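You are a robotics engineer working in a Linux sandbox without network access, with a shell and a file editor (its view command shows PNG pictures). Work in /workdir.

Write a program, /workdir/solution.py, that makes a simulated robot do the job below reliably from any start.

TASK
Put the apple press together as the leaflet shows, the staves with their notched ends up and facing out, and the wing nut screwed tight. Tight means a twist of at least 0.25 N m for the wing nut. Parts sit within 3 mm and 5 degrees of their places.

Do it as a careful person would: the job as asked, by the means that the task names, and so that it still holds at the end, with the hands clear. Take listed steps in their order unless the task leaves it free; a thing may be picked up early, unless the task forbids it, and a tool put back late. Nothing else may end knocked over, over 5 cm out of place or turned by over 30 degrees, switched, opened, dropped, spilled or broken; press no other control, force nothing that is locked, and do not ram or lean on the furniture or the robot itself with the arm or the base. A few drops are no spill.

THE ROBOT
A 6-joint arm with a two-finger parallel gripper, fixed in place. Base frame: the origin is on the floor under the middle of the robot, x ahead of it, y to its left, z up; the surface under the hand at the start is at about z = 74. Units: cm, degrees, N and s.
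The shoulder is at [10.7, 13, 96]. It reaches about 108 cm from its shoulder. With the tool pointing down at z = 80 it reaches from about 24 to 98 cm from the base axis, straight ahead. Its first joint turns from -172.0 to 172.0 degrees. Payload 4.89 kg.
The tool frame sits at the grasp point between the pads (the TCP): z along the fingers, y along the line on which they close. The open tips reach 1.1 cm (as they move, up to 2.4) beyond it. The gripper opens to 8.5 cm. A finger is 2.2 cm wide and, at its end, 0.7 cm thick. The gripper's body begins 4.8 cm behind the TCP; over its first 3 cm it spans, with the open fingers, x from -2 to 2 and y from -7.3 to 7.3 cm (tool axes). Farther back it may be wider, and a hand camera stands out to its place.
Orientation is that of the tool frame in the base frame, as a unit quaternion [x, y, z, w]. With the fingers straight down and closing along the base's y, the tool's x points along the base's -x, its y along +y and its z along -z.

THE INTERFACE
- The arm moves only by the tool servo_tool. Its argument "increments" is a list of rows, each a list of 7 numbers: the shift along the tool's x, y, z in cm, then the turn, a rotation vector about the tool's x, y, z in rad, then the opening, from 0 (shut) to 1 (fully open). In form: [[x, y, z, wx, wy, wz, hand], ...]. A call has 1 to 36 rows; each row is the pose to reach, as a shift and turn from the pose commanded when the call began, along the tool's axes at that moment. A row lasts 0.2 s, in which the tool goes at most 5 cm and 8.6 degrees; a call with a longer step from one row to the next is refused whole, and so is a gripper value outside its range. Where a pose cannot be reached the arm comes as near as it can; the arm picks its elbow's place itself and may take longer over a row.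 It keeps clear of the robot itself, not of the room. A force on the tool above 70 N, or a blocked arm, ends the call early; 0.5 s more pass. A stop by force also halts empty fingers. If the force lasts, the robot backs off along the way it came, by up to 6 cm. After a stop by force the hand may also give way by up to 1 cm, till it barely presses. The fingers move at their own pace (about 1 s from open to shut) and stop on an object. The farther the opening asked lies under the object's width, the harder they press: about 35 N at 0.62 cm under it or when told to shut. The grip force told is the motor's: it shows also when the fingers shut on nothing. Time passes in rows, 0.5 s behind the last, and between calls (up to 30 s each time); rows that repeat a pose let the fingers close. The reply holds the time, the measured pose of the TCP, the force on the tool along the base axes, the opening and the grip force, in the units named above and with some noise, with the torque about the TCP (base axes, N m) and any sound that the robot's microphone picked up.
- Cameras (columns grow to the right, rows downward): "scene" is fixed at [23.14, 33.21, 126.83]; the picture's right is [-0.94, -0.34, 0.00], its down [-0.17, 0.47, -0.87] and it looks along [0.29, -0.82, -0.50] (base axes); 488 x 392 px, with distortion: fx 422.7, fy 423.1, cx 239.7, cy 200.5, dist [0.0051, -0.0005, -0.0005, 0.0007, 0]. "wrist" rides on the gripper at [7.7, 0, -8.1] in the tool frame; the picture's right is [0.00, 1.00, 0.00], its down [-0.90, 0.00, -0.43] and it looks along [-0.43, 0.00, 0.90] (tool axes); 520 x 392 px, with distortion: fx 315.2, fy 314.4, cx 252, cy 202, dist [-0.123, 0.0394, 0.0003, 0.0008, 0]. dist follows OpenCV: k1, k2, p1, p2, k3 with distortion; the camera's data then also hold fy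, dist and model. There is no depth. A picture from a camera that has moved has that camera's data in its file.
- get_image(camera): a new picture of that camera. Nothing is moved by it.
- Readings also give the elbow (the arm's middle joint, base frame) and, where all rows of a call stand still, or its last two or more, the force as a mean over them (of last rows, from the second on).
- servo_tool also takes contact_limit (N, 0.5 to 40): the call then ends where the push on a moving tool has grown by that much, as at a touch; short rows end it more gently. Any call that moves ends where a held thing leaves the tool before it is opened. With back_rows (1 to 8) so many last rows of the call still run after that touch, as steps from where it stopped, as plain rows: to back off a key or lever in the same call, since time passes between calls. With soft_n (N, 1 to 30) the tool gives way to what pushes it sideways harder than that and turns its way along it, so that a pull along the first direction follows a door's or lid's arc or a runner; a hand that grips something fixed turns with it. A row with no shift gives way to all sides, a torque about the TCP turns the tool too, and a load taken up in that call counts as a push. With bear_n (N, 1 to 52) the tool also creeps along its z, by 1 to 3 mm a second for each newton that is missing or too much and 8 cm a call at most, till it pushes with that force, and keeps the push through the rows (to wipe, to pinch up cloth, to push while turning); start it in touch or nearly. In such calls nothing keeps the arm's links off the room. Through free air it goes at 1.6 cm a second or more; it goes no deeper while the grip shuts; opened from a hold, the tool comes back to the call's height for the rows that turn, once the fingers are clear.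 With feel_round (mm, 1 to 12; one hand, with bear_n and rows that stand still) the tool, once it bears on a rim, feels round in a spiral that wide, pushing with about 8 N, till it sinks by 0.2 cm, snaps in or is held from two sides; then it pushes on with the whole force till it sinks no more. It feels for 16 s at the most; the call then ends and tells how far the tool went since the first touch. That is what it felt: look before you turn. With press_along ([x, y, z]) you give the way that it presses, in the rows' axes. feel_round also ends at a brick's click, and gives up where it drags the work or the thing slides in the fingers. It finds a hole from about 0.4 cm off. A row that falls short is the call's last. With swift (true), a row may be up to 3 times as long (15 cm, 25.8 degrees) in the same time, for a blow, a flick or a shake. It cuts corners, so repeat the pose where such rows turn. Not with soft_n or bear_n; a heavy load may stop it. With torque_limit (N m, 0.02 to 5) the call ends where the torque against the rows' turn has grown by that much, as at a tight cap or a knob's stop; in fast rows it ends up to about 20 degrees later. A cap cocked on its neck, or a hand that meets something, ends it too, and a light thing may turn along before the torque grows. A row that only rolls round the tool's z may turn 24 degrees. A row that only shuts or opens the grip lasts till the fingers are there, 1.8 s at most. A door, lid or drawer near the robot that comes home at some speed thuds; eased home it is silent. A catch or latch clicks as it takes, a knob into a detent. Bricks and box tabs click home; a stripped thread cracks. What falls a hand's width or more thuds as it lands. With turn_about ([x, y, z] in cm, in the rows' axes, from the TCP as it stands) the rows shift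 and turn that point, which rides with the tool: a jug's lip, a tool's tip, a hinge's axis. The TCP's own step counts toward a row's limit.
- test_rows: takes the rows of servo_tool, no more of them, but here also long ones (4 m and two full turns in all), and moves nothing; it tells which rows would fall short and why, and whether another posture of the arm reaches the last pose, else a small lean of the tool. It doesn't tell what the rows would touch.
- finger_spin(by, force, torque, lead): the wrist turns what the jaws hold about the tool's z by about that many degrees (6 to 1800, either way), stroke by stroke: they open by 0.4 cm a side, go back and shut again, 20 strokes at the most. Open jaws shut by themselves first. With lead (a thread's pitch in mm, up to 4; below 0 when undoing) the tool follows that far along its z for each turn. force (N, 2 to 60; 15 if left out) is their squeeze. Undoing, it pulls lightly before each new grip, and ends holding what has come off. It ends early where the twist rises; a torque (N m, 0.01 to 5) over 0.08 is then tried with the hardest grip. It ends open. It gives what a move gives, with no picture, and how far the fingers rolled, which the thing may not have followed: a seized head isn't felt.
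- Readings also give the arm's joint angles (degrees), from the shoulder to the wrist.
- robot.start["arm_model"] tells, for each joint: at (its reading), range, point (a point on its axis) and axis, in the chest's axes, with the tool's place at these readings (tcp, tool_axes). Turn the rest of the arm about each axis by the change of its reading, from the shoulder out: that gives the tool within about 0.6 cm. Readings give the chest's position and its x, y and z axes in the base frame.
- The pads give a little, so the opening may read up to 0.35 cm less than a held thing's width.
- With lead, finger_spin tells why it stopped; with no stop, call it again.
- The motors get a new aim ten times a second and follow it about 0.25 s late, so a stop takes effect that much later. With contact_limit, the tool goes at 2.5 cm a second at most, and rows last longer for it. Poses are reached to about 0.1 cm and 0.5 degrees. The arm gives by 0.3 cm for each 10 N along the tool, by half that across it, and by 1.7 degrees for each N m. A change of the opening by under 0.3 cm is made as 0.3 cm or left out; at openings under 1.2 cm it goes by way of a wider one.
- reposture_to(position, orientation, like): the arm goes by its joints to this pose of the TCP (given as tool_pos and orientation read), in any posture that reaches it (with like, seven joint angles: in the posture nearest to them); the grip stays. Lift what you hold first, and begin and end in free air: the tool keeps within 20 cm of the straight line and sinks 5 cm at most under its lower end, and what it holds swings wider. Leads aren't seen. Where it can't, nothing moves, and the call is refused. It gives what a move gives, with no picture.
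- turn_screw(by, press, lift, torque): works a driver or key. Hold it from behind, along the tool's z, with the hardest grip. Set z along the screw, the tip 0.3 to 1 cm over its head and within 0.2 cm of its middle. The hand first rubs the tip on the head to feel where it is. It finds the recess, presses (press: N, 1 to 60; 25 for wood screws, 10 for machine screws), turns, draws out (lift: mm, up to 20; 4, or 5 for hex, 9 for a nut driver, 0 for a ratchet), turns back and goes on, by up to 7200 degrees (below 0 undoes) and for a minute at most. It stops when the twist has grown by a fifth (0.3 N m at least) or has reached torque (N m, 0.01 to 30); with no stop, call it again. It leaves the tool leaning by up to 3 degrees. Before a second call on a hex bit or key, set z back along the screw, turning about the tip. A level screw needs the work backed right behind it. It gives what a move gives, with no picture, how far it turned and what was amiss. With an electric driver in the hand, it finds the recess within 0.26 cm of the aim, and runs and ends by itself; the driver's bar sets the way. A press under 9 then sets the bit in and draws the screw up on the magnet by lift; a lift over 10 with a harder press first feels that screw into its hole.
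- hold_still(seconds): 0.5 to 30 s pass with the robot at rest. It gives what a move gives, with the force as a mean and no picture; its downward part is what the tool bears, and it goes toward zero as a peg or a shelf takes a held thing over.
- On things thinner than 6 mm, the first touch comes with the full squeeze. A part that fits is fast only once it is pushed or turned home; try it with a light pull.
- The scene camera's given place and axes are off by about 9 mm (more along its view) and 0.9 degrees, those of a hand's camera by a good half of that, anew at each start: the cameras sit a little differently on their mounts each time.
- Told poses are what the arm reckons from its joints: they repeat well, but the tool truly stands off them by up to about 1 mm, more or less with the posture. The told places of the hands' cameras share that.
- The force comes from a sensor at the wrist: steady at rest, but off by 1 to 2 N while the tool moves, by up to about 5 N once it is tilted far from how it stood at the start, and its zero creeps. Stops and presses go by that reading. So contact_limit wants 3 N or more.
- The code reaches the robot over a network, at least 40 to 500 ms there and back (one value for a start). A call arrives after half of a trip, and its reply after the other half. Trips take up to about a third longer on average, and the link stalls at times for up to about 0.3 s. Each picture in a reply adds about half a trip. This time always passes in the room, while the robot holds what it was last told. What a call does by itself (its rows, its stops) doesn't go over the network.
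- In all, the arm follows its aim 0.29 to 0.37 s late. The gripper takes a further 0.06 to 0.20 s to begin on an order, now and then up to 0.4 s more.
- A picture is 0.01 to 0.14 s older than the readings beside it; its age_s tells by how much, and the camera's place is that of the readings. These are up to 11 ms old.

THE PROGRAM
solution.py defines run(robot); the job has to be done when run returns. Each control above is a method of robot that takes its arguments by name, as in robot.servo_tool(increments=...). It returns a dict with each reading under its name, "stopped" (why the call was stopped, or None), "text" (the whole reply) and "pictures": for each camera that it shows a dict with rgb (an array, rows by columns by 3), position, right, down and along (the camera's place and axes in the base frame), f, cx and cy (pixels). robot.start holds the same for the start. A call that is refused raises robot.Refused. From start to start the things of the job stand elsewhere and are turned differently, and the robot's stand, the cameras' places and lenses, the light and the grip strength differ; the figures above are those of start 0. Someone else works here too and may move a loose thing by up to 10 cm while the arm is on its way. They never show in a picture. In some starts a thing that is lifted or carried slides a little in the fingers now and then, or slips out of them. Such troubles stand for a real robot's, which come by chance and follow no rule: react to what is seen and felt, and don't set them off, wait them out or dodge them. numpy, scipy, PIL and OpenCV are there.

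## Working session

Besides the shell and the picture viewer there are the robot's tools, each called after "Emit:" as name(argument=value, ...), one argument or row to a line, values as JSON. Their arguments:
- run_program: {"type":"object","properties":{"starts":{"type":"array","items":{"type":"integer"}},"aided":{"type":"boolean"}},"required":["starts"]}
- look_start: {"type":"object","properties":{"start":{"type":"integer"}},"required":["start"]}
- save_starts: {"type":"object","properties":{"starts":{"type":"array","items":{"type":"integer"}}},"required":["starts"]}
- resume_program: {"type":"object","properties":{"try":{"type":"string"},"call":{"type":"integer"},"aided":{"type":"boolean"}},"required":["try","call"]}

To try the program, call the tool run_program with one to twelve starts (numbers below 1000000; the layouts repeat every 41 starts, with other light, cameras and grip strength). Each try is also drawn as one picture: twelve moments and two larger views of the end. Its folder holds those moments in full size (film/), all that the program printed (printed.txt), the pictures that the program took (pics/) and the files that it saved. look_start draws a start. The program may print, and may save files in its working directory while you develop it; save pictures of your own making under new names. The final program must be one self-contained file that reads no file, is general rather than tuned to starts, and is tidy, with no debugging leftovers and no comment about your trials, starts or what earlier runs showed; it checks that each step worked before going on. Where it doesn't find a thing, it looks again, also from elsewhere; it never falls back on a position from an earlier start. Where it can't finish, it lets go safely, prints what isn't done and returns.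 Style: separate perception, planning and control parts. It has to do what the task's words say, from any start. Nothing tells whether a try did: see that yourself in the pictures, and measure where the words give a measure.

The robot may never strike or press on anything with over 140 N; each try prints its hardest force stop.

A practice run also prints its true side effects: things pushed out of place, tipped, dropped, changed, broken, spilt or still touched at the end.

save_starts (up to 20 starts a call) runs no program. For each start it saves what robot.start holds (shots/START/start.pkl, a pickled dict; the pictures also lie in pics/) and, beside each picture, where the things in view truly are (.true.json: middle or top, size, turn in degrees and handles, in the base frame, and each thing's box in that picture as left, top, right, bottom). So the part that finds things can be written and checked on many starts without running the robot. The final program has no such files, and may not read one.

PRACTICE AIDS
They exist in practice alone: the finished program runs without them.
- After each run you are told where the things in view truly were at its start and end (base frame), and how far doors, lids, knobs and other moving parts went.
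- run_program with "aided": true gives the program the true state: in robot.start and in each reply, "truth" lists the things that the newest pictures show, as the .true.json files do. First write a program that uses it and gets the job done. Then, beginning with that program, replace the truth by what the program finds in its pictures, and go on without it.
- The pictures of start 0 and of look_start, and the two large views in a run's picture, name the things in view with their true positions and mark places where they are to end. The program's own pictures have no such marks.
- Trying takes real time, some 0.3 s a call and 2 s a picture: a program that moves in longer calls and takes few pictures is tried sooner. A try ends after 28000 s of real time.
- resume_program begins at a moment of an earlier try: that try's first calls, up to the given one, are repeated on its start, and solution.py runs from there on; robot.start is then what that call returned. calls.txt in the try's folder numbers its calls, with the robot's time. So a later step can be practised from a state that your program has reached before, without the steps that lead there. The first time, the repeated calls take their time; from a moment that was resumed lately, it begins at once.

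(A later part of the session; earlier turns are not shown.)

```bash
cd /workdir/dev; sed -n 1,330p src/g_job.py
```

```text
# =============================================================================
# The job
# =============================================================================

STEPS = [STRAINER, *[STAVE] * 8, HOOP, FOLLOWER, BLOCK, COLLAR, NUT]
SEATS = {STRAINER: FLOOR, HOOP: FLOOR + STAVE_SHOULDER, FOLLOWER: 5.4, BLOCK: 14.6, COLLAR: 17.0, NUT: THREAD_START}
NUT_SEAT = 18.2
TIGHT = 0.42
TRIES, SEARCHES = 20, 3

# The offsets at which a part is tried in its place; each LOOK begins with a new picture.
LOOK = np.zeros((1, 3))
PROBES = np.r_[LOOK, LOOK, circle(0.18, count=4)[[1, 3, 0, 2]], LOOK, circle(0.33, count=8)[[2, 6, 1, 5, 3, 7, 0, 4]]]

# From where to look at a point: degrees round from the robot's side, and degrees below level.
SIDES = ((-65, 62), (65, 62), (160, 75), (0, 45))
BASE_SIDES = ((-95, 70), (0, 50), (95, 70))
SEARCH_SIDES = ((-40, 55), (40, 55), (-130, 72), (120, 72))


class Bench:
    """What stands where on the table, and the looking that keeps this true."""

    def __init__(self, arm):
        self.arm, self.base, self.table = arm, None, None
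        self.mounted, self.loose, self.scenery, self.clutter = [], [], [], []

    def things(self, without=None):
        known = [self.base, *self.mounted, *self.loose, *self.scenery]
        return [thing for thing in known if thing and thing is not without]

    def obstacles(self, without=None):
        return self.things(without) + self.clutter

    def missing(self):
        """The shape of each part that is not accounted for."""
        known = [thing.shape for thing in [*self.mounted, *self.loose, self.arm.load] if thing]
        return [shape for k, shape in enumerate(STEPS) if STEPS[:k].count(shape) >= known.count(shape)]

    def places(self, shape):
        """The poses on the press that a part of this shape can be put to."""
        if shape is NUT:
            return raised(self.base.pose, SEATS[NUT]) @ spins(30)[:6]
        if shape is not STAVE:
            return [raised(self.base.pose, SEATS[shape]) @ turn("z", 90)]
        pockets = self.base.pose @ spins(45) @ shift(STAVE_MIDDLE, 0, FLOOR)
        pockets = np.array([pose for pose in pockets if all(gap(pose, part.pose)[0] > 1 for part in self.mounted)])
        room = np.min([shape_cloud(STAVE).distance(raised(pockets, height), self.loose) for height in (0, 8)], 0)
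        return pockets[room > 0.3] if (room > 0.3).any() else pockets

    def built_up(self, shape):
        """The fixed things, with the press as it will stand by the time the last part of a shape is taken."""
        last = len(STEPS) - 1 - STEPS[::-1].index(shape)
        later = [Thing(kind, place) for kind in set(STEPS[len(self.mounted):last]) for place in self.places(kind)]
        return [self.base, *self.mounted, *later, *self.scenery, *self.clutter]

    def travel(self, goal, opening=None):
        """Takes the hand to a pose by a free route; returns whether there was one."""
        arm = self.arm
        if np.isnan(joints_for(arm.aim[None])).any():
            log("NOTE eased", joints_for(arm.aim[None], 30))  #D
            arm.feel_toward(eased(arm.aim), 0.5, 6)
        opening = None if arm.load else opening
        task = arm.aim, goal, max(arm.opening, opening or 0), self.obstacles()
        for path in itertools.islice(carries(*task, arm.load, self.table) if arm.load else routes(*task), 5):
            log("NOTE path refused", arm.robot.test_rows(increments=arm.rows(path[np.unique(np.linspace(0, len(path) - 1, 30).astype(int))]))["text"][:300]) if arm.load and not arm.can_follow(path) else 0  #D
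            if arm.can_follow(path):
                arm.jaws = opening or arm.jaws
                arm.fly(path)
                return True
        return False

    def look_at(self, point, distance, side, dip):
        for view in views_near(point, distance, bearing(point) + side, dip, self.obstacles(), self.arm.load)[:8]:
            if self.travel(view, WIDEST):
                return [self.arm.picture()]
        return []

    def look_round(self, point, distance, sides=SIDES):
        point = np.r_[point[:2], TABLE + 3]
        return [picture for side, dip in sides for picture in self.look_at(point, distance, side, dip)]

    def survey(self, middle):
        """Looks over the whole table about a bearing, and finds all things; returns whether the base is among them."""
        arm, pictures = self.arm, []
        arm.glide(aloft(arm.aim, 114), 4)
        for side in (0, 45, -45):
            pictures += [arm.picture() for view in survey_views(middle + side) if self.travel(view, WIDEST)]
            arm.eye.learn_told(pictures)
            arm.eye.balance(pictures)
            if self.meet_base(pictures):
                break
        else:
            return False
        volume = Volume(pictures, *AREA)
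        self.scenery += find(HOLDER, volume, pictures, self.things())
        for shape in LOOKS:
            if shape in STEPS:
                self.loose += find(shape, volume, pictures, self.things(), STEPS.count(shape))
        self.table = table_in(pictures)
        self.search(self.base.middle)
        self.clutter = [Thing(Clutter(pictures, self.things(), self.table), np.eye(4))]
        return True

    def meet_base(self, pictures):
        """Finds the base, adds close pictures of it, and by them finds how the camera sits on the hand."""
        volume = Volume(pictures, *AREA, cell=1.0)
        for pose in volume.candidates(BASE, resting(BASE), ALL_WAYS, 2):
            self.base, self.arm.eye.mount = Thing(BASE, pose), self.arm.eye.told
            fit(self.base, in_view(self.base, pictures), reaches=(14, 10, 6, 4, 3), calibrate=True)
            self.scenery = find(LEAFLET, volume, pictures, [self.base], least=0.2)
            centre = carry(self.base.pose, 5 * UP)
            close = [picture for side, dip in BASE_SIDES for picture in self.look_at(centre, 33, side, dip)]
            pictures[:0] = close
            if self.calibrate(pictures, close) > 0.5:
                return True
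        return False

    def calibrate(self, pictures, close):
        """Fits the base and the camera's mount, from farther afield if need be; returns the share seen in place."""
        for reaches in ((12, 8, 5, 3), (20, 14, 8, 5, 3), (32, 20, 12, 8, 5, 3), (20, 12, 8, 5, 3)):
            fit(self.base, in_view(self.base, pictures), reaches=reaches, calibrate=True)
            self.base = best_fit(BASE, self.base.pose @ spins(45), close, reaches=(3, 2))[0]
            share = fit(self.base, in_view(self.base, pictures), reaches=(3, 2, 2), calibrate=True)
            log("base %.2f" % share)  #D
            if share > 0.8:
                break
        return share

    def follow_base(self):
        """Finds the base again; what is mounted goes with it."""
        pictures, base = self.look_round(self.base.pose[:3, 3], 40), self.base
        volume = Volume(pictures, base.middle[:2] - 30, base.middle[:2] + 30)
        starts = [base.pose]
        for pose in volume.candidates(BASE, resting(BASE), ALL_WAYS, 1):
            starts += list(best_fit(BASE, [pose], pictures, reaches=(10, 6, 3))[0].pose @ spins(45))
        seen = best_fit(BASE, starts, pictures, self.scenery, (6, 3, 2))[0]
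        for _ in range(2):
            change = seen.pose @ inverse(base.pose)
            for thing in [base, *self.mounted]:
                thing.pose = change @ thing.pose
            fit(seen, pictures or [self.arm.picture()], reaches=(3, 2), others=self.things(base))
        log("  base again", base.pose[:2, 3], heading_of(base.pose))  #D
        return pictures

    def take_stock(self, point, pictures):
        """Strikes off the parts that the pictures don't show where they were, and hunts for all missing ones."""
        near = [part for part in self.loose if np.linalg.norm((part.middle - point)[:2]) < 28]
        gone = [part for part in near if belied(part, pictures, self.things(part), 0.45)]
        self.loose = [part for part in self.loose if part not in gone]
        for shape in self.missing() if pictures else ():
            keep("hunt", shape, pictures, self.things(), point)  #D
            part = Hunt(shape, pictures, self.things(), point, self.clutter).result(self.places(shape))
            if part and part.askew:
                closer = self.look_round(part.middle, 28 + max(part.middle[2] - TABLE - 3, 0))
                keep("hunt", shape, closer + pictures, self.things(), part.middle)  #D
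                part = Hunt(shape, closer + pictures, self.things(), part.middle, self.clutter).result([part.pose])
                part = None if not closer or part and belied(part, closer, self.things(), 0.4) else part
            if part and self.table.distance(part.middle) < 0:
                log("  found", shape.name, true_near(part))  #D
                (self.mounted if self.in_place(part) else self.loose).append(part)

    def in_place(self, part):
        """Whether a part whose turn it is sits in a place on the press."""
        if part.shape is NUT or part.shape is not STEPS[len(self.mounted)]:
            return False
        gaps = [gap(place @ like_turn(part.shape, place, part.pose), part.pose) for place in self.places(part.shape)]
        return any(distance < 0.25 and angle < 3 for distance, angle in gaps)

    def review(self, point):
        """Brings the knowledge of things about a point up to date."""
        if np.linalg.norm((point - self.base.middle)[:2]) < 18:
            self.take_stock(point, self.follow_base())
        else:
            self.take_stock(point, self.look_round(point, 42))

    def search(self, point, shapes=STEPS):
        """Looks about a point in ever wider rings, for as long as a part of these shapes is missing."""
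        for spot in point + np.r_[np.zeros((1, 3)), circle(28, count=6), circle(56, count=12)]:
            if set(self.missing()) & set(shapes) and self.table.distance(spot) < 0:
                self.take_stock(spot, self.look_round(spot, 48, SEARCH_SIDES))

    def confirm(self, part, pictures):
        """Whether the last picture shows the part about where it was; all of them then refine its pose."""
        look, others, shape = LOOKS[part.shape], self.things(part), part.shape
        if part.askew:
            seen = best_fit(shape, [part.pose], part.askew + pictures, others, (3, 2), part.play)[0]
            share = 1 - belied(seen, pictures[-1:], others, 0.35)
        else:
            poses = [spun(part.pose, shape, degrees) for degrees in look.spins]
            seen, share = best_fit(shape, poses, pictures[-1:], others, look.reaches)
            if len(pictures) > 1 and np.linalg.norm(seen.middle - part.middle) < 0.5:
                seen = best_fit(shape, [part.pose, seen.pose], pictures, others, (3, 2))[0]
        log("  confirm %.2f" % share, off(part.pose, seen.pose))  #D
        if share > 0.42:
            part.pose = seen.pose
        else:  #D
            overlay("%04d_lost" % self.arm.reading["t"], pictures[-1], [seen], others=others)  #D
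        return share > 0.42

    def sight_base(self, picture):
        """The change of pose that takes the base to where the picture shows it."""
        seen, others = Thing(BASE, self.base.pose), self.things(self.base)
        fit(seen, [picture], UNMOVED, others=others)
        log("  base", off(self.base.pose, seen.pose)[[0, 1, 5]])  #D
        overlay("%04d_base" % picture.time, picture, [seen], others=others)  #D
        if gap(seen.pose, self.base.pose)[0] > 0.4 or belied(seen, [picture], others, 0.25):
            raise Setback("the base is not where it was", self.base.middle)
        return seen.pose @ inverse(self.base.pose)

    def astray(self, sides=SIDES[:2]):
        """Looks at the press; returns the mounted parts that have swung about the spindle, and those not seen."""
        pictures = self.look_round(self.base.pose[:3, 3], 45, sides)
        lengthwise = [part for part in self.mounted if part.shape in (HOOP, BLOCK)]
        for part in lengthwise:
            part.pose = swung(part, pictures, self.things(part))
        angles = [wrap(heading_of(part.pose) - heading_of(self.places(part.shape)[0]), 180) for part in lengthwise]
        return ([part for part, angle in zip(lengthwise, angles) if abs(angle) > 2.5],
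                [part for part in self.mounted if belied(part, pictures, self.things(part), 0.15)])


class Job:
    """The steps of the leaflet, each tried again until it is seen and felt to have worked."""

    def __init__(self, robot):
        self.robot, self.arm = robot, Arm(robot)
        self.bench = Bench(self.arm)
        self.move, self.shunned, self.doubts, self.twist = None, [], [], 0.0

    def planner(self, shape):
        return Planner(shape, self.bench.places(shape), self.bench.obstacles(), self.bench.table, self.shunned)

    def options(self, parts, foresight):
        """Yields the moves that could come next, the most urgent first.

        With foresight, parts that the growing press would cut off are fetched nearer.  Then comes the best
        move for one of the parts whose turn it is, and last the moves that clear their neighbours away.
        """
        for part in self.bench.loose if foresight else ():
            if cut_off(part, self.bench.built_up(part.shape)):
                log("NOTE cut off", part.shape.name)  #D
                yield from ((part, move) for move in self.planner(part.shape).shift_aside(part))
        part, move = self.planner(parts[0].shape).fetch(parts)
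        if np.isfinite(move.cost):
            yield part, move
        for part, other in itertools.product(parts, self.bench.loose):
            needed = room_between(part, other) + 1
            for move in self.planner(other.shape).shift_aside(other) if other not in parts and needed < FAR else ():
                if room_between(part, Thing(other.shape, move.target)) > needed:
                    yield other, move

    def choose(self, parts, foresight):
        """The next part to take and a move for it that has a free route, or None."""
        bench = self.bench
        for _ in range(6):
            part, move = next(self.options(parts, foresight), (None, None))
            if not part:
                break
            log(part.shape.name, part.middle, "cost %.1f" % move.cost, move.final, "lean %.0f" % (180 - lean_of(part.pose @ move.hold)))  #D
            start = raised(part.pose, SKIM) @ move.hold
            goal = raised(move.target, self.height_over(part.shape, move)) @ move.hold
            held = Thing(part.shape, inverse(move.hold))
            if next(routes(start, goal, move.grasp.width, bench.obstacles(part), held), None) is not None:
                return part, move
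            self.shunned += [part.pose @ move.hold, move.target @ move.hold]
        return None

    def scoop(self, part):
        """Takes a strainer that lies upside down by its rim, if there is a way; returns whether it is held."""
        for move in scoops(part, self.bench.obstacles(part)):
            if all(gap(part.pose @ move.hold, other)[1] > 25 for other in self.shunned):
                log("NOTE scoop", (part.pose @ move.hold)[:3, 2:].T)  #D
                self.take(part, move)
                hold = like_turn(STRAINER, np.eye(4), self.move.hold @ inverse(move.grasp.pose)) @ move.grasp.pose
                self.move, self.arm.load.pose = move._replace(hold=hold), inverse(hold)
                return True
        return False

    def nudge(self, parts):
        """Slides one of the parts, none of which can be gripped where it lies, to where it has more room."""
        arm, bench = self.arm, self.bench
        arm.set_jaws(0)
        for part in parts:
            untried = (slide for slide in slides(part, bench.obstacles(part), bench.table)
                       if all(gap(slide[0], other)[0] > 2 for other in self.shunned))
            for start, end, drags in itertools.islice(untried, 4):
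                if bench.travel(start @ shift(z=-STAND_OFF)):
                    log("NOTE nudge", part.shape.name, part.middle, (end - start)[:3, 3], start[:3, 2])  #D
                    bench.loose.remove(part)
                    way, met = (end - start)[:3, 3], arm.feel_toward(start, 0.5, 5)
                    if met or (arm.drag(way) if drags else arm.feel_toward(end, 0.5, 5)):
                        self.shunned.append(start)
                    say(arm, "pushed %s" % off(end, arm.pose))  #D
                    arm.glide(between(arm.aim, start, 0.05) @ shift(z=-STAND_OFF))
                    return bench.review(part.middle + way)
        raise Setback(f"found no way to move the {parts[0].shape.name}", parts[0].middle)

    @staticmethod
    def height_over(shape, move):
        return overhead(shape, move.target) if move.final else 2.0

    def approach(self, part, move):
        """Brings the open hand round a part, looking twice on the way; returns the move as it is then."""
        arm, planned, pictures = self.arm, part.pose @ move.hold, []
        for back in (4.0, 0.0):
            pictures.append(arm.picture())
            if not self.bench.confirm(part, pictures):
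                self.bench.loose.remove(part)
                raise Setback(f"the {part.shape.name} is not where it was", part.middle)
            move = adapted(move, part, planned)
            goal = part.pose @ move.hold
            if gap(planned, goal)[0] > 1.0 or gap(planned, goal)[1] > 10:
                raise Setback(f"the {part.shape.name} stands otherwise than was thought")
            if arm.feel_toward(goal @ shift(z=-back), 0.5, 6) and gap(arm.pose, goal)[0] > 0.35:
                raise Setback(f"the hand met something on its way to the {part.shape.name}", part.middle)
        return move

    def take(self, part, move):
        """Grips a part and lifts it."""
        arm, planned, jaws = self.arm, part.pose @ move.hold, jaws_round(move.grasp, True)
        clear = planned @ shift(z=-STAND_OFF)
        if not self.bench.travel(clear, jaws):
            self.shunned.append(planned)
            raise Setback(f"found no way to the {part.shape.name}")
        try:
            move = self.approach(part, move)
            slack = to_twist(inverse(arm.pose) @ part.pose @ move.hold) * [1, 0, 1, 0, 1, 0]
            arm.set_jaws(0)
            say(arm, "shut")  #D
            if abs(arm.opening - move.grasp.width) > 0.5:
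```

```bash
cd /workdir/dev; sed -n 330,630p src/g_job.py
```

```text
            if abs(arm.opening - move.grasp.width) > 0.5:
                arm.set_jaws(jaws)
                raise Setback(f"the fingers did not close squarely on the {part.shape.name}", part.middle)
        except Setback:
            self.shunned.append(planned)
            arm.glide(clear)
            raise
        self.bench.loose.remove(part)
        self.move, arm.load = move, Load(part.shape, from_twist(slack) @ inverse(move.hold), arm.opening)
        sabotage(self, "lift")  #D
        if part.shape is NUT:  # squeezed hard by its sloping wings, a nut that slips may shoot off like a pip
            arm.set_jaws(arm.opening - 0.45)
        arm.glide(raised(arm.aim, SKIM), 1.0)

    def bring(self, move, doubt):
        """Carries the load to just above its target, looking at both; returns the tool's pose for the target."""
        arm, bench, load = self.arm, self.bench, self.arm.load
        height = self.height_over(load.shape, move)
        if not bench.travel(raised(move.target, height) @ inverse(load.pose)):
            self.shunned.append(move.target @ move.hold)
            raise Setback(f"found no way to carry the {load.shape.name}")
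        sabotage(self, "over")  #D
        picture = arm.picture()
        keep("held", load.shape, [picture], bench.things(), load.pose)  #D
        if move.final and load.shape is STAVE and load.turn_round(picture, bench.things()):
            self.move = move._replace(hold=inverse(load.pose))
            raise Setback("the stave was taken the wrong way round")
        taken, share = load.pose, load.follow(picture, bench.things(), doubt)
        if gap(taken, load.pose)[1] > 3:
            tools = move.target @ inverse(load.pose) @ BACKS
            if np.min(clearances(tools, jaws_round(move.grasp, False), bench.obstacles())[1:]) < 0.1:
                self.move = move._replace(hold=inverse(load.pose))
                raise Setback(f"the {load.shape.name} has swung in the fingers")
        if not move.final:
            return move.target @ inverse(load.pose)
        if share < 0.2:
            raise Setback(f"the {load.shape.name} is not in the fingers as it was taken")
        change = bench.sight_base(picture)
        if height > move.entry + 2:
            arm.glide(raised(move.target, move.entry + 1.5) @ inverse(load.pose))
            change = bench.sight_base(arm.picture())
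        return change @ move.target @ inverse(load.pose)

    def lower(self, goal, entry, pushes=4):
        """Lowers the load by touch toward a goal, a little harder after each stop; returns how far short it ends."""
        arm, stops = self.arm, 0
        if arm.jaws:
            arm.set_jaws(0)
        arm.line_up(raised(goal, entry + 0.6), arm.load.pose[:3, 3])
        short, unloaded = entry + 0.6, arm.reading["contact_force"][2]
        while stops < pushes and short > -1.2:
            if short > entry - 0.5 > 0.3:
                stopped = arm.feel_toward(raised(arm.aim, entry - 0.8 - short), 0.2, 4 + 3 * stops)
            elif short > 1.2:
                stopped = arm.feel_toward(raised(arm.aim, 0.6 - short), 0.5, 7 + 2 * stops)
            else:
                stopped = arm.feel_toward(raised(arm.aim, -1.5 - short), 0.2, 5 + 2 * stops)
            if stopped and "blocked" in arm.reading["stopped"]:
                self.shunned.append(goal)
                raise Setback(f"the arm met something in lowering the {arm.load.shape.name}")
            short, stops = arm.pose[2, 3] - goal[2, 3], stops + stopped
            say(arm, "down %s" % loc(goal @ arm.load.pose, arm.pose @ arm.load.pose))  #D
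            if stopped and short < 0.3 or arm.reading["contact_force"][2] > unloaded + 12:
                break
        return short

    def seat(self, move):
        """Lowers the load into its place; where it lands on a rim, looks again and feels round for the way in.

        The hand has to get down too far for a rim even if a slide in the fingers was wrongly seen.
        """
        arm, name = self.arm, self.arm.load.shape.name
        for k, offset in enumerate(PROBES):
            if not offset.any():
                goal = self.bring(move, float(k == 0))
            short = self.lower(shift(*move.target[:3, :3] @ offset) @ goal, move.entry, 2 if offset.any() else 4)
            log("   seat %d short %.2f" % (k, short), "err", (inverse(flat(0, 0, heading_of(goal), 0))[:3, :3] @ off(goal @ arm.load.pose, arm.pose @ arm.load.pose)[:3])[:2])  #D
            slide = inverse(arm.load.pose)[2, 3] - move.hold[2, 3]
            if -1.0 < short < min(0.55 * move.entry, 0.8) and short + slide < max(0.65 * move.entry, 1.0):
                return
            arm.glide(raised(arm.pose, move.entry + 0.8 - short), 1.0)
        self.shunned.append(move.target @ move.hold)
        raise Setback(f"the {name} would not go into its place", self.bench.base.middle)

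    def release(self, move):
        """Lets go of the load and draws the hand back; returns the part."""
        arm = self.arm
        part, arm.load = Thing(arm.load.shape, move.target), None
        (self.bench.mounted if move.final else self.bench.loose).append(part)
        arm.set_jaws(jaws_round(move.grasp, False))
        arm.glide(arm.aim @ shift(z=-STAND_OFF))
        return part

    def put_down(self, move):
        """Sets the load down on the table."""
        self.lower(self.bring(move, 1), move.entry)
        part = self.release(move)
        if lean_of(part.pose) > 1:
            self.bench.loose.remove(part)
            self.bench.review(part.middle)

    def put_on(self, move):
        """Puts the load on the press, and looks whether it stays there."""
        arm, bench = self.arm, self.bench
        self.seat(move)
        part = self.release(move)
        picture = arm.picture()
        overlay("%04d_left" % picture.time, picture, [part], others=bench.things(part))  #D
        if belied(part, [picture], bench.things(part), 0.2):
            bench.mounted.remove(part)
            bench.review(part.middle)
            if part.shape in bench.missing():
                bench.mounted.append(part)

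    def square_up(self):
        """Turns the hoop and the block back to their places, if they have swung about the spindle."""
        arm, bench = self.arm, self.bench
        for _ in range(4):
            ways = [(part, *way) for part in bench.astray()[0] for way in self.planner(part.shape).swing_back(part)]
            if not ways:
                return
            part, grasp, path = ways[0]
            if bench.travel(path[0] @ shift(z=-STAND_OFF), jaws_round(grasp, True)):
                if not arm.feel_toward(path[0], 0.5, 6):
                    arm.set_jaws(0)
                    say(arm, "NOTE swing %s" % part.shape.name)  #D
                    arm.follow(path[1:], contact_limit=10)
                    say(arm, "swung")  #D
                    part.pose = arm.pose @ inverse(path[0]) @ part.pose
                    arm.set_jaws(jaws_round(grasp, False))
                arm.glide(arm.aim @ shift(z=-STAND_OFF))

    def screw_on(self, move):
        """Sets the nut on the spindle and turns it, stroke by stroke, until it is tight."""
        arm, bench = self.arm, self.bench
        targets = move.target @ spins(10)
        roll = joints_for(targets @ inverse(arm.load.pose))[:, 5]
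        self.seat(move._replace(target=targets[np.nan_to_num(np.abs(roll + 155), nan=360).argmin()]))
        turned, stroke, tight = 0, 250, False
        for _ in range(30):
            start = arm.pose
            stopped = arm.roll(stroke, bear_n=4, soft_n=2, torque_limit=0.2)
            turned += wrap(heading_of(start) - heading_of(arm.pose) - stroke / 2) + stroke / 2
            say(arm, "turn %.0f %s %s" % (turned, off(start, arm.pose)[:3], arm.reading["wrist_torque"]))  #D
            if arm.load:
                top = arm.pose[2, 3] + PITCH * turned / 360
                self.try_thread(turned if stopped else 0)
            if stopped and (tight := self.tighten()):
                break
            depth, stroke = min(0.15 + PITCH * turned / 360, THREAD_START - NUT_SEAT), 180
            self.regrip((start[:2, 3] + arm.pose[:2, 3]) / 2, top - depth)
        arm.set_jaws(NUT_SPAN + 1.4)
        arm.glide(raised(arm.aim, STAND_OFF))
        if not tight:
            raise Setback("the wing nut does not get tight", bench.base.middle)
        log("   tight after", turned)  #D
        if abs(0.15 + PITCH * turned / 360 - (THREAD_START - NUT_SEAT)) > 0.3:
            self.doubts.append("The wing nut got tight at another height than that of its seat.")
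        bench.mounted.append(Thing(NUT, flat(*bench.base.pose[:2, 3], heading_of(arm.pose) + 90, TABLE + NUT_SEAT)))

    def try_thread(self, bound_after):
        """Pulls lightly at the nut, which is no load any more if the thread holds it.

        A nut that bound after so many degrees of its first stroke sits cocked, and is first turned back.
        """
        arm = self.arm
        if bound_after:
            arm.roll(-bound_after - 20, soft_n=2)
        seated = arm.pose
        if not arm.feel_toward(raised(seated, 0.9), 0.1, 8):
            raise Setback("the wing nut did not take the thread")
        say(arm, "pull %s" % off(seated, arm.pose))  #D
        arm.load = None
        arm.glide(seated)

    def regrip(self, centre, height):
        """Lets go of the nut and takes it again half a turn back, if the wrist has room for that."""
        arm = self.arm
        upright = flat(*centre, heading_of(arm.pose), height) @ turn("x", 180)
        back = 180 if arm.reading["joint angles"][-1] > 15 else 0
        arm.set_jaws(NUT_SPAN + 1.4)
        arm.fly([upright @ turn("z", -angle) for angle in range(0, back + 1, 20)])
        arm.set_jaws(0)

    def tighten(self):
        """Turns on in small steps; returns whether the twist has become enough."""
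        for _ in range(10):
            self.arm.roll(3)
            log("   twist", self.arm.reading["wrist_torque"])  #D
            self.twist = self.arm.reading["wrist_torque"][2]
            if self.twist > TIGHT:
                return True
        return False

    def empty_hand(self):
        """Sets a load that could not be mounted down on a free spot, if there is a way to one."""
        load = self.arm.load
        for move in self.planner(load.shape).set_aside(self.move):
            if self.bench.travel(raised(move.target, self.height_over(load.shape, move)) @ inverse(load.pose)):
                return self.put_down(move)
        self.bench.review(self.put_straight_down())

    def put_straight_down(self):
        """Sets the load on whatever is under it; returns where that is."""
        arm = self.arm
        arm.feel_toward(raised(arm.aim, TABLE - arm.aim[2, 3]), 0.5, 6)
        part = self.release(self.move._replace(target=arm.pose @ arm.load.pose, final=False))
        self.bench.loose.remove(part)
        return part.middle

    def advance(self, shape, foresight):
        """Makes the next move toward mounting a part of a shape."""
        if self.arm.load:
            self.empty_hand()
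        parts = [part for part in self.bench.loose if part.shape is shape]
        if not parts:
            raise Lost(f"the {shape.name} is nowhere to be seen", self.bench.base.middle)
        if shape is STRAINER and lean_of(parts[0].pose) > 160 and self.scoop(parts[0]):
            return
        choice = self.choose(parts, foresight)
        if not choice:
            self.nudge(parts)
            return
        if shape is NUT and choice[1].final:
            self.square_up()
        self.take(*choice)
        if not self.move.final:
            self.put_down(self.move)
        elif shape is NUT:
            self.screw_on(self.move)
        else:
            self.put_on(self.move)

    def mount(self, shape):
        """Gets one more part of a shape onto the press; returns whether it is there."""
        bench, count, where, searches = self.bench, len(self.bench.mounted), None, 0
        self.shunned = []
        for attempt in range(TRIES):
            try:
                if where is not None:
                    point, where = where, None
                    bench.review(point)
                    bench.search(point, [shape])
                if len(bench.mounted) == count:
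                    self.advance(shape, attempt < 3)
            except Setback as setback:
                print(f"Setback: {setback}")
                where, searches = setback.where, searches + isinstance(setback, Lost)
                say(self.arm, "at %s" % self.arm.pose[:3, 3])  #D
            if len(bench.mounted) > count or searches == SEARCHES:
                break
        return len(bench.mounted) > count

    def assemble(self):
        """Does the steps in their order, as far as they can be done."""
        bench = self.bench
        if bench.base:  #D
            bench.survey = lambda middle: True  #D
        if not bench.survey(bearing(aim_of(self.robot.start["pictures"]["scene"]))):
            raise Setback("the base of the press was not found")
        while len(bench.mounted) < len(STEPS):
            shape = STEPS[len(bench.mounted)]
            save_state(self)  #D
            if len(bench.mounted) >= RATE.get("until", 99):  #D
                return  #D
            if not self.mount(shape):
                raise Setback(f"the {shape.name} could not be mounted")

    def finish(self):
        """Leaves the hand empty and clear of the press, and looks at the result."""
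        bench = self.bench
        for let_go in (self.empty_hand, self.put_straight_down):
            try:
                if self.arm.load:
                    let_go()
            except Setback as setback:
                print(f"Setback: {setback}")
        if bench.mounted and any(bench.astray()):
            self.doubts += [f"The {part.shape.name} is not seen in its place." for part in sum(bench.astray(SIDES), [])]

    def report(self):
        left = ", ".join(shape.name for shape in STEPS[len(self.bench.mounted):])
        lines = self.doubts + ([f"Not mounted: {left}."] if left else [])
        return "\n".join(lines) or f"The press is put together; its wing nut is tight at {self.twist:.2f} N m."


def run(robot):
    robot = Counted(robot)  #D
    job = Job(robot)
    resume(job)  #D
    for stage in (job.assemble, job.finish):
        try:
            stage()
        except Exception as error:  # whatever ends the work, the hand is still to be emptied and drawn back
            print(f"Stopped: {error}")
            __import__("traceback").print_exc(file=__import__("sys").stdout)  #D
    print(job.report())
```

```bash
cd /workdir/dev; cat data.py; cat x_common.py | head -150; cat build.py go.sh; sed -n 1,140p src/a_geometry.py
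```

```text
import sys,glob,pickle,json,numpy as np,cv2
sys.path.insert(0,'/workdir/dev')
from show import pics,sheet,crop
def src(*names):
    g={}
    for f in sorted(glob.glob('/workdir/dev/'+__import__('os').environ.get('SRC','src')+'/*.py')):
        if not names or f.split('/')[-1][0] in names: exec(compile(open(f).read(),f,'exec'),g)
    return g
def truth(start):
    T={}
    for o in json.load(open(f'/workdir/shots/{start%41}/pics/000_scene.true.json'))['things']: T.setdefault(o['name'],[]).append(o)
    return T
def survey(start):
    run=glob.glob(f'/workdir/runs/01[0-2]_start{start}')[-1]
    S=pickle.load(open(run+'/shots.pkl','rb')); P=pics(run)[1:]
    T=truth(start)
    for t,r in S:
        for o in r['truth']:
            if o['name'] not in T: T[o['name']]=[o]
    return [p for p,(t,r) in zip(P,S) if t=='survey'],[p for p,(t,r) in zip(P,S) if t=='calib'],T
STARTS=[3,5,12,14,15,21,24,28,32,33,37,39]
import pickle,time
np.set_printoptions(precision=2,suppress=True,linewidth=170)
import builtins,glob,os
def print(*a,**k):
    if not os.getcwd().startswith('/workdir/dev'):
        with open('log.txt','a') as f: builtins.print(*a,file=f)
        if not str(a[0]).startswith(('Setback','Stopped','The ','Not m')): return
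    builtins.print(*a,**k)
log=print
def overlay(name,pic,things,held=(),others=(),k=2):
    E=[Edges(pic,t,2,others,False) for t in things]+[Edges(pic,t,2,others,True) for t in held]
    im=cv2.resize(pic.raw[:,:,::-1].copy(),None,fx=k,fy=k,interpolation=cv2.INTER_CUBIC)
    for e in E:
        if not len(e.points): continue
        for p,r,w in zip(pic.lens(carry(e.view(),e.points)),np.abs(e.misfit()),e.weight):
            cv2.circle(im,tuple(np.round(((p+.5)*k-.5)*8).astype(int).tolist()),8,(0,255,0) if r<1 and w>.5 else (255,0,255),-1,cv2.LINE_AA,3)
    cv2.imwrite(name+'.jpg',im)
def off(a,b):
    d=inverse(a)@b; t=to_twist(d); return np.r_[b[:3,3]-a[:3,3],np.degrees(a[:3,:3]@t[3:])]
def loc(a,b):
    t=to_twist(inverse(a)@b); return np.r_[t[:3],np.degrees(t[3:])]
def say(arm,tag):
    r=arm.reading; print('  ',tag,'t',r['t'],'STOP' if 'as much as was asked' in (r['stopped'] or '') else r['stopped'] or '',r['contact_force'],r['opening'],r.get('sound',''))
SHAPES={s.name:s for s in (BASE,STAVE,STRAINER,HOOP,FOLLOWER,BLOCK,COLLAR,NUT,LEAFLET,HOLDER)}
class Counted:
    def __init__(s,robot): s.r,s.n,s.start,s.Refused=robot,0,robot.start,robot.Refused
    def __getattr__(s,k):
        def f(**a):
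            s.n+=1
            if k=='servo_tool' and FUSE[0] is not None:
                rows=a['increments']
                if 'contact_limit' in a or rows[0][6]*8.5>FUSE[1]: FUSE[0]=None
                elif len(rows)<=FUSE[0]: FUSE[0]-=len(rows)
                else:
                    n=FUSE[0]; FUSE[0]=None; s.n+=1
                    rows=[list(r) for r in rows[:n+3]]; rows+=[list(rows[-1])]*(n+3-len(rows))
                    for r in rows[n:]: r[6]=min(1,(FUSE[1]+2.0)/8.5)
                    s.r.servo_tool(increments=rows)
                    r=dict(s.r.servo_tool(increments=[[0]*7]*3)); r['stopped']='SABOTAGE'; print('SABOTAGE',FUSE[2],np.array(r['tool_pos'])); return r
            r=getattr(s.r,k)(**a)
            if k=='get_image' and 'truth' in r: TRUTH.append(r['truth']); del TRUTH[:-4]
            return r
        return f
FUSE=[None,0,'']; TRUTH=[]
def true_near(thing):
    T=[t for L in TRUTH for t in L if thing.shape.name in str(t.get('name',''))and 'holder' not in t['name']]
    c=[np.array(t.get('centre',t.get('middle'))) for t in T]
    return 'off %.2f'%min([np.linalg.norm(x-thing.middle) for x in c]+[99])
def save_state(job):
    b,a=job.bench,job.arm
    pack=lambda L:[(t.shape.name,t.pose) for t in L]
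    pickle.dump(dict(base=b.base.pose,mounted=pack(b.mounted),loose=pack(b.loose),scenery=pack(b.scenery),told=a.eye.told,mount=a.eye.mount,grey=a.eye.grey,aim=a.aim,jaws=a.jaws,n=a.robot.n,
        table=b.table.corners,clutter=b.clutter[0].shape.__dict__),open('state_%d.pkl'%a.robot.n,'wb'))
    print('STATE',a.robot.n,'t',a.reading['t'])
    if 'swing' in RATE and len(b.mounted)==13:
        rng=np.random.default_rng(int(a.reading['t']*10)); true=b.places
        by={s:rng.choice([-1,1])*rng.uniform(*RATE['swing']) for s in(HOOP,BLOCK)}; print('SABOTAGE swing',list(by.values()))
        b.places=lambda s:[true(s)[0]@turn('z',by[s])] if s in by else true(s)
        job.square_up(); b.places=true; print('SABOTAGE done')
        for p in b.mounted:
            if p.shape in by: p.pose=true(p.shape)[0]
def load_state(job,path):
    d=pickle.load(open(path,'rb')); b,a=job.bench,job.arm
    un=lambda L:[Thing(SHAPES[n],p) for n,p in L]
    b.base=Thing(BASE,d['base']); b.mounted,b.loose,b.scenery=un(d['mounted']),un(d['loose']),un(d['scenery']); b.table=Solid(d['table'])
    a.eye.mount,a.eye.grey,a.aim,a.jaws=d['mount'],d['grey'],d['aim'],d['jaws']
    a.eye.told=d.get('told',CAMERA_MOUNT)
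    if hasattr(a.robot,'n'): a.robot.n=d['n']
    c=Clutter.__new__(Clutter); c.__dict__.update(d['clutter']); b.clutter=[Thing(c,np.eye(4))]
RESUME='/workdir/runs/087_start12/state_267.pkl'
def resume(job):
    a=job.arm
    if RESUME or a.reading['t']>30:
        path=RESUME or min(sorted(glob.glob('/workdir/runs/0[3-9]*/state_*.pkl')),key=lambda f:sum(gap(pickle.load(open(f,'rb'))['aim'],a.pose)*np.array([1,.1])).round(2))
        print('resumed',path); load_state(job,path); job.robot.start=dict(job.robot.start,pictures={'scene':dict(position=[0,0,100],along=[1,0,-1])})
        if gap(a.aim,a.pose)[0]>.5: a.aim,a.samples,a.jaws=a.pose,0,0.0
        if 'held' in RATE:
            shape,P,things,pose=unkeep(RATE['held']); b=job.bench; b.loose=[t for t in things[1+len(b.mounted):] if t.shape in STEPS]
            hold=inverse(pose); grasp=min(HANDLING[shape].grasps,key=lambda g:np.abs(g.pose-hold).sum())
            a.load=Load(shape,pose,a.opening); job.move=Move(grasp,hold,raised(a.pose@pose,-2),0.5,False,0)
            try: job.put_down(job.move)
            except Setback as e: print('Setback:',e)
        if 'lay' in RATE:
            shape=STEPS[len(job.bench.mounted)]; part=[p for p in job.bench.loose if p.shape is shape][0]; pl=job.planner(shape); roll=levelling(part)
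            taking=pl.costs(part.pose@roll,part,True,2.5,pl.every); others=job.bench.obstacles(part)
            spots=list(itertools.islice(spots_for(shape,others,job.bench.table,part.middle,job.bench.base.middle),2))
            poses,there,_=pl.stops(spots,[turn(*RATE['lay'])],part,pl.every,np.zeros(len(pl.every)))
            job.take(part,turned(pl.cheapest(taking,poses,there,0,False),roll)); job.put_down(job.move)
KEPT=[0]
def keep(tag,shape,pictures,things,extra):
    KEPT[0]+=1
    P=[dict({k:v for k,v in p.__dict__.items() if k not in('maps','eye','load','raw')},png=cv2.imencode('.png',p.raw)[1],load=p.load and (p.load.shape.name,p.load.pose)) for p in pictures]
    if P: pickle.dump(dict(shape=shape.name,pictures=P,told=pictures[0].eye.told,mount=pictures[0].eye.mount,grey=pictures[0].eye.grey,things=[(t.shape.name,t.pose) for t in things],extra=extra),open('%s_%04d_%d.pkl'%(tag,Picture.time,KEPT[0]),'wb'))
def unkeep(path):
    d=pickle.load(open(path,'rb')); eye=Eye(); eye.mount,eye.grey=d['mount'],d['grey']; eye.told=d.get('told',CAMERA_MOUNT); P=[]
    for q in d['pictures']:
        p=Picture.__new__(Picture); p.__dict__.update(q); p.eye,p.maps,p.raw=eye,{},cv2.imdecode(q['png'],1); p.time=0
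        if 'tool' in q: p.told=q['tool']@CAMERA_MOUNT
        p.load=q['load'] and Thing(SHAPES[q['load'][0]],q['load'][1]); P.append(p)
    return SHAPES[d['shape']],P,[Thing(SHAPES[n],p) for n,p in d['things']],d['extra']
RATE={}
DROPS={}
def sabotage(job,when):
    a=job.arm; k=len(job.bench.mounted)
    if when!='lift' or not RATE or DROPS.get(k,0)>=RATE.get('most',1): return
    rng=np.random.default_rng([int(abs(a.robot.start['tool_pos'][0])*1000),int(a.reading['t']*10)])
    if rng.random()<RATE.get(a.load.shape.name,RATE['*']): FUSE[:]=int(rng.integers(*RATE['rows'])),a.load.width,a.load.shape.name; DROPS[k]=DROPS.get(k,0)+1
RATE={"until":10,"*":0}
"""usage: build.py [--final] [extra dev files]"""
import glob,sys
final='--final' in sys.argv
files=sorted(glob.glob('/workdir/dev/src/*.py'))+[a for a in sys.argv[1:] if a!='--final']
parts=[open(f).read().rstrip('\n') for f in files]
text='\n\n\n'.join(parts)+'\n'
if final: text=''.join(l for l in text.splitlines(True) if not l.rstrip().endswith('#D'))
open('/workdir/solution.py','w').write(text)
#!/bin/bash
# go.sh RESUME_PATH|- 'RATE dict'
cd /workdir/dev
if [ "$1" = "-" ]; then R=None; else R="'/workdir/runs/$1'"; fi
sed -i "s|^RESUME=.*|RESUME=$R|" x_common.py; sed -i '$ d' x_common.py; echo "RATE=$2" >> x_common.py
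python3 build.py x_common.py; python3 -c "import ast;ast.parse(open('/workdir/solution.py').read())"; tail -2 x_common.py | cut -c1-80
"""Puts the apple press together as its leaflet shows.

The parts go on in the leaflet's order: strainer, eight staves, hoop, follower,
pressing block, collar, wing nut.  The file has five parts: geometry and the
shapes of things, perception, planning, control, and the job itself.
Lengths are in cm; poses are 4 x 4 matrices in the robot's base frame.
"""
import functools
import itertools
from collections import namedtuple

import cv2
import numpy as np
from scipy import ndimage
from scipy.spatial import ConvexHull
from scipy.spatial.transform import Rotation

# =============================================================================
# Geometry
# =============================================================================

TABLE = 74.0
UP = np.array([0.0, 0.0, 1.0])


def unit(v):
    v = np.asarray(v, float)
    return v / np.linalg.norm(v, axis=-1, keepdims=True)


def frame(rotation=np.eye(3), origin=(0, 0, 0)):
    pose = np.eye(4)
    pose[:3, :3], pose[:3, 3] = rotation, origin
    return pose


def shift(x=0.0, y=0.0, z=0.0):
    return frame(origin=(x, y, z))


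def turn(axis, degrees):
    return frame(Rotation.from_euler(axis, degrees, degrees=True).as_matrix())


def flat(x, y, heading=0.0, z=TABLE):
    """The pose of something that stands upright."""
    return shift(x, y, z) @ turn("z", heading)


def inverse(pose):
    return np.linalg.inv(pose)


def carry(pose, points):
    return np.asarray(points, float) @ pose[:3, :3].T + pose[:3, 3]


def from_twist(twist):
    """A pose from a shift and a rotation vector."""
    return frame(Rotation.from_rotvec(twist[3:]).as_matrix(), twist[:3])


def to_twist(pose):
    return np.r_[pose[:3, 3], Rotation.from_matrix(pose[:3, :3]).as_rotvec()]


def between(a, b, share):
    return a @ from_twist(to_twist(inverse(a) @ b) * share)


def gap(a, b):
    """Distance and angle in degrees between two poses."""
    twist = to_twist(inverse(a) @ b)
    return np.linalg.norm(twist[:3]), np.degrees(np.linalg.norm(twist[3:]))


def raised(pose, height):
    return shift(z=height) @ pose


def heading_of(pose):
    return np.degrees(np.arctan2(pose[1, 0], pose[0, 0]))


def lean_of(pose):
    return np.degrees(np.arccos(np.clip(pose[2, 2], -1, 1)))


def wrap(degrees, period=360.0):
    return (degrees + period / 2) % period - period / 2


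def circle(radius, z=0.0, count=48, centre=(0, 0)):
    a = np.arange(count) * 2 * np.pi / count
    return np.c_[centre[0] + radius * np.cos(a), centre[1] + radius * np.sin(a), np.full(count, z)]


def grid(*axes):
    return np.stack(np.meshgrid(*axes, indexing="ij"), -1)


def spread(starts, ends, spacing):
    """Points along line segments, and the index of the segment of each."""
    counts = np.maximum(1, np.round(np.linalg.norm(ends - starts, axis=1) / spacing)).astype(int)
    index = np.repeat(np.arange(len(starts)), counts)
    share = (np.arange(len(index)) - np.repeat(np.cumsum(counts) - counts, counts) + 0.5) / counts[index]
    return starts[index] + (ends - starts)[index] * share[:, None], index


class Solid:
    """A convex body, given by its corners."""

    def __init__(self, points):
        points = np.asarray(points, float)
        hull = ConvexHull(points)
        self.corners = points[hull.vertices]
        self.planes = np.unique(hull.equations.round(6), axis=0)
        face, side = np.nonzero(hull.neighbors > np.arange(len(hull.neighbors))[:, None])
        normals = np.stack([hull.equations[face, :3], hull.equations[hull.neighbors[face, side], :3]], 1)
        real = (normals[:, 0] * normals[:, 1]).sum(1) < 0.9999
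        self.normals = normals[real]
        self.starts = points[hull.simplices[face, (side + 1) % 3]][real]
        self.ends = points[hull.simplices[face, (side + 2) % 3]][real]

    def distance(self, points):
        """A lower bound of each point's distance; below zero inside."""
        return (points @ self.planes[:, :3].T + self.planes[:, 3]).max(-1)

    def crossed(self, eye, points, grow=0.0, beyond=False):
        """Whether the sight line to each point (or on past it) meets the body."""
        offset = self.planes[:, :3] @ eye + self.planes[:, 3] - grow
        slope = (points - eye) @ self.planes[:, :3].T
        where = -offset / np.where(np.abs(slope) < 1e-9, 1e-9, slope)
        enter = np.where(slope < 0, where, 0).max(1)
        leave = np.where(slope >= 0, where, np.inf if beyond else 1).min(1, initial=1e9)
        return enter < np.minimum(leave, 1e9 if beyond else 1)

    def skin(self, spacing):
        """Points all over the surface."""
        points = [self.corners, spread(self.starts, self.ends, 0.7 * spacing)[0]]
```

```bash
cd /workdir; ls runs | wc -l; ls runs | tail -60 | tr '\n' ' '; echo; ls runs/090_start500022; cat runs/090_start500022/pics/033_wrist.json; sed -n 30,60p runs/090_start500022/calls.txt; df -h /workdir | tail -1
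```

```text
282
077_start3003 077_start57 077_start67 077_start8 077_start80 077_start8008 077_start84 078_start67 079_start67 080_start16439 080_start205017 080_start46 080_start492027 080_start50 080_start67 080_start697030 080_start9001 081_start500000 081_start500001 081_start500002 081_start500003 081_start500004 081_start500005 081_start500006 081_start500007 082_start500000 083_start30 083_start3003 083_start33 083_start4 083_start500000 083_start500007 083_start67 083_start8008 084_start8008 085_start8008 086_start8008 087_start12 087_start19 087_start27 087_start3003 087_start36 087_start8008 088_start12 089_start500008 089_start500009 089_start500010 089_start500011 089_start500012 089_start500013 089_start500014 089_start500015 090_start500016 090_start500017 090_start500018 090_start500019 090_start500020 090_start500021 090_start500022 090_start500023 
calls.txt
film
film.png
pics
printed.txt
solution.py
{"position": [60.68, -40.47, 122.0], "right": [0.5976, 0.8018, -0.0015], "down": [0.7341, -0.5465, 0.4031], "along": [0.3224, -0.242, -0.9151], "f": 315.2, "cx": 252.0, "cy": 202.0, "fy": 314.4, "dist": [-0.123, 0.0394, 0.0003, 0.0008, 0], "model": "radial", "age_s": 0.04}30 34.6 s servo_tool
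31 34.7 s get_image
32 34.8 s test_rows
33 39.1 s servo_tool
34 39.2 s get_image
35 39.3 s test_rows
36 43.6 s servo_tool
37 43.7 s get_image
38 73.8 s test_rows
39 78.7 s servo_tool
40 78.8 s get_image
41 81.6 s servo_tool
42 81.7 s get_image
43 84.4 s servo_tool
44 86.1 s servo_tool
45 87.0 s servo_tool
46 87.1 s test_rows
47 91.0 s servo_tool
48 91.1 s get_image
49 92.6 s servo_tool
50 93.5 s servo_tool
51 94.4 s servo_tool
52 96.7 s servo_tool
53 101.4 s servo_tool
54 104.2 s servo_tool
55 105.9 s servo_tool
56 107.4 s servo_tool
57 109.1 s servo_tool
58 109.2 s get_image
59 115.3 s test_rows
60 120.0 s servo_tool
/dev/vda        252G   15G   68G  18% /
```

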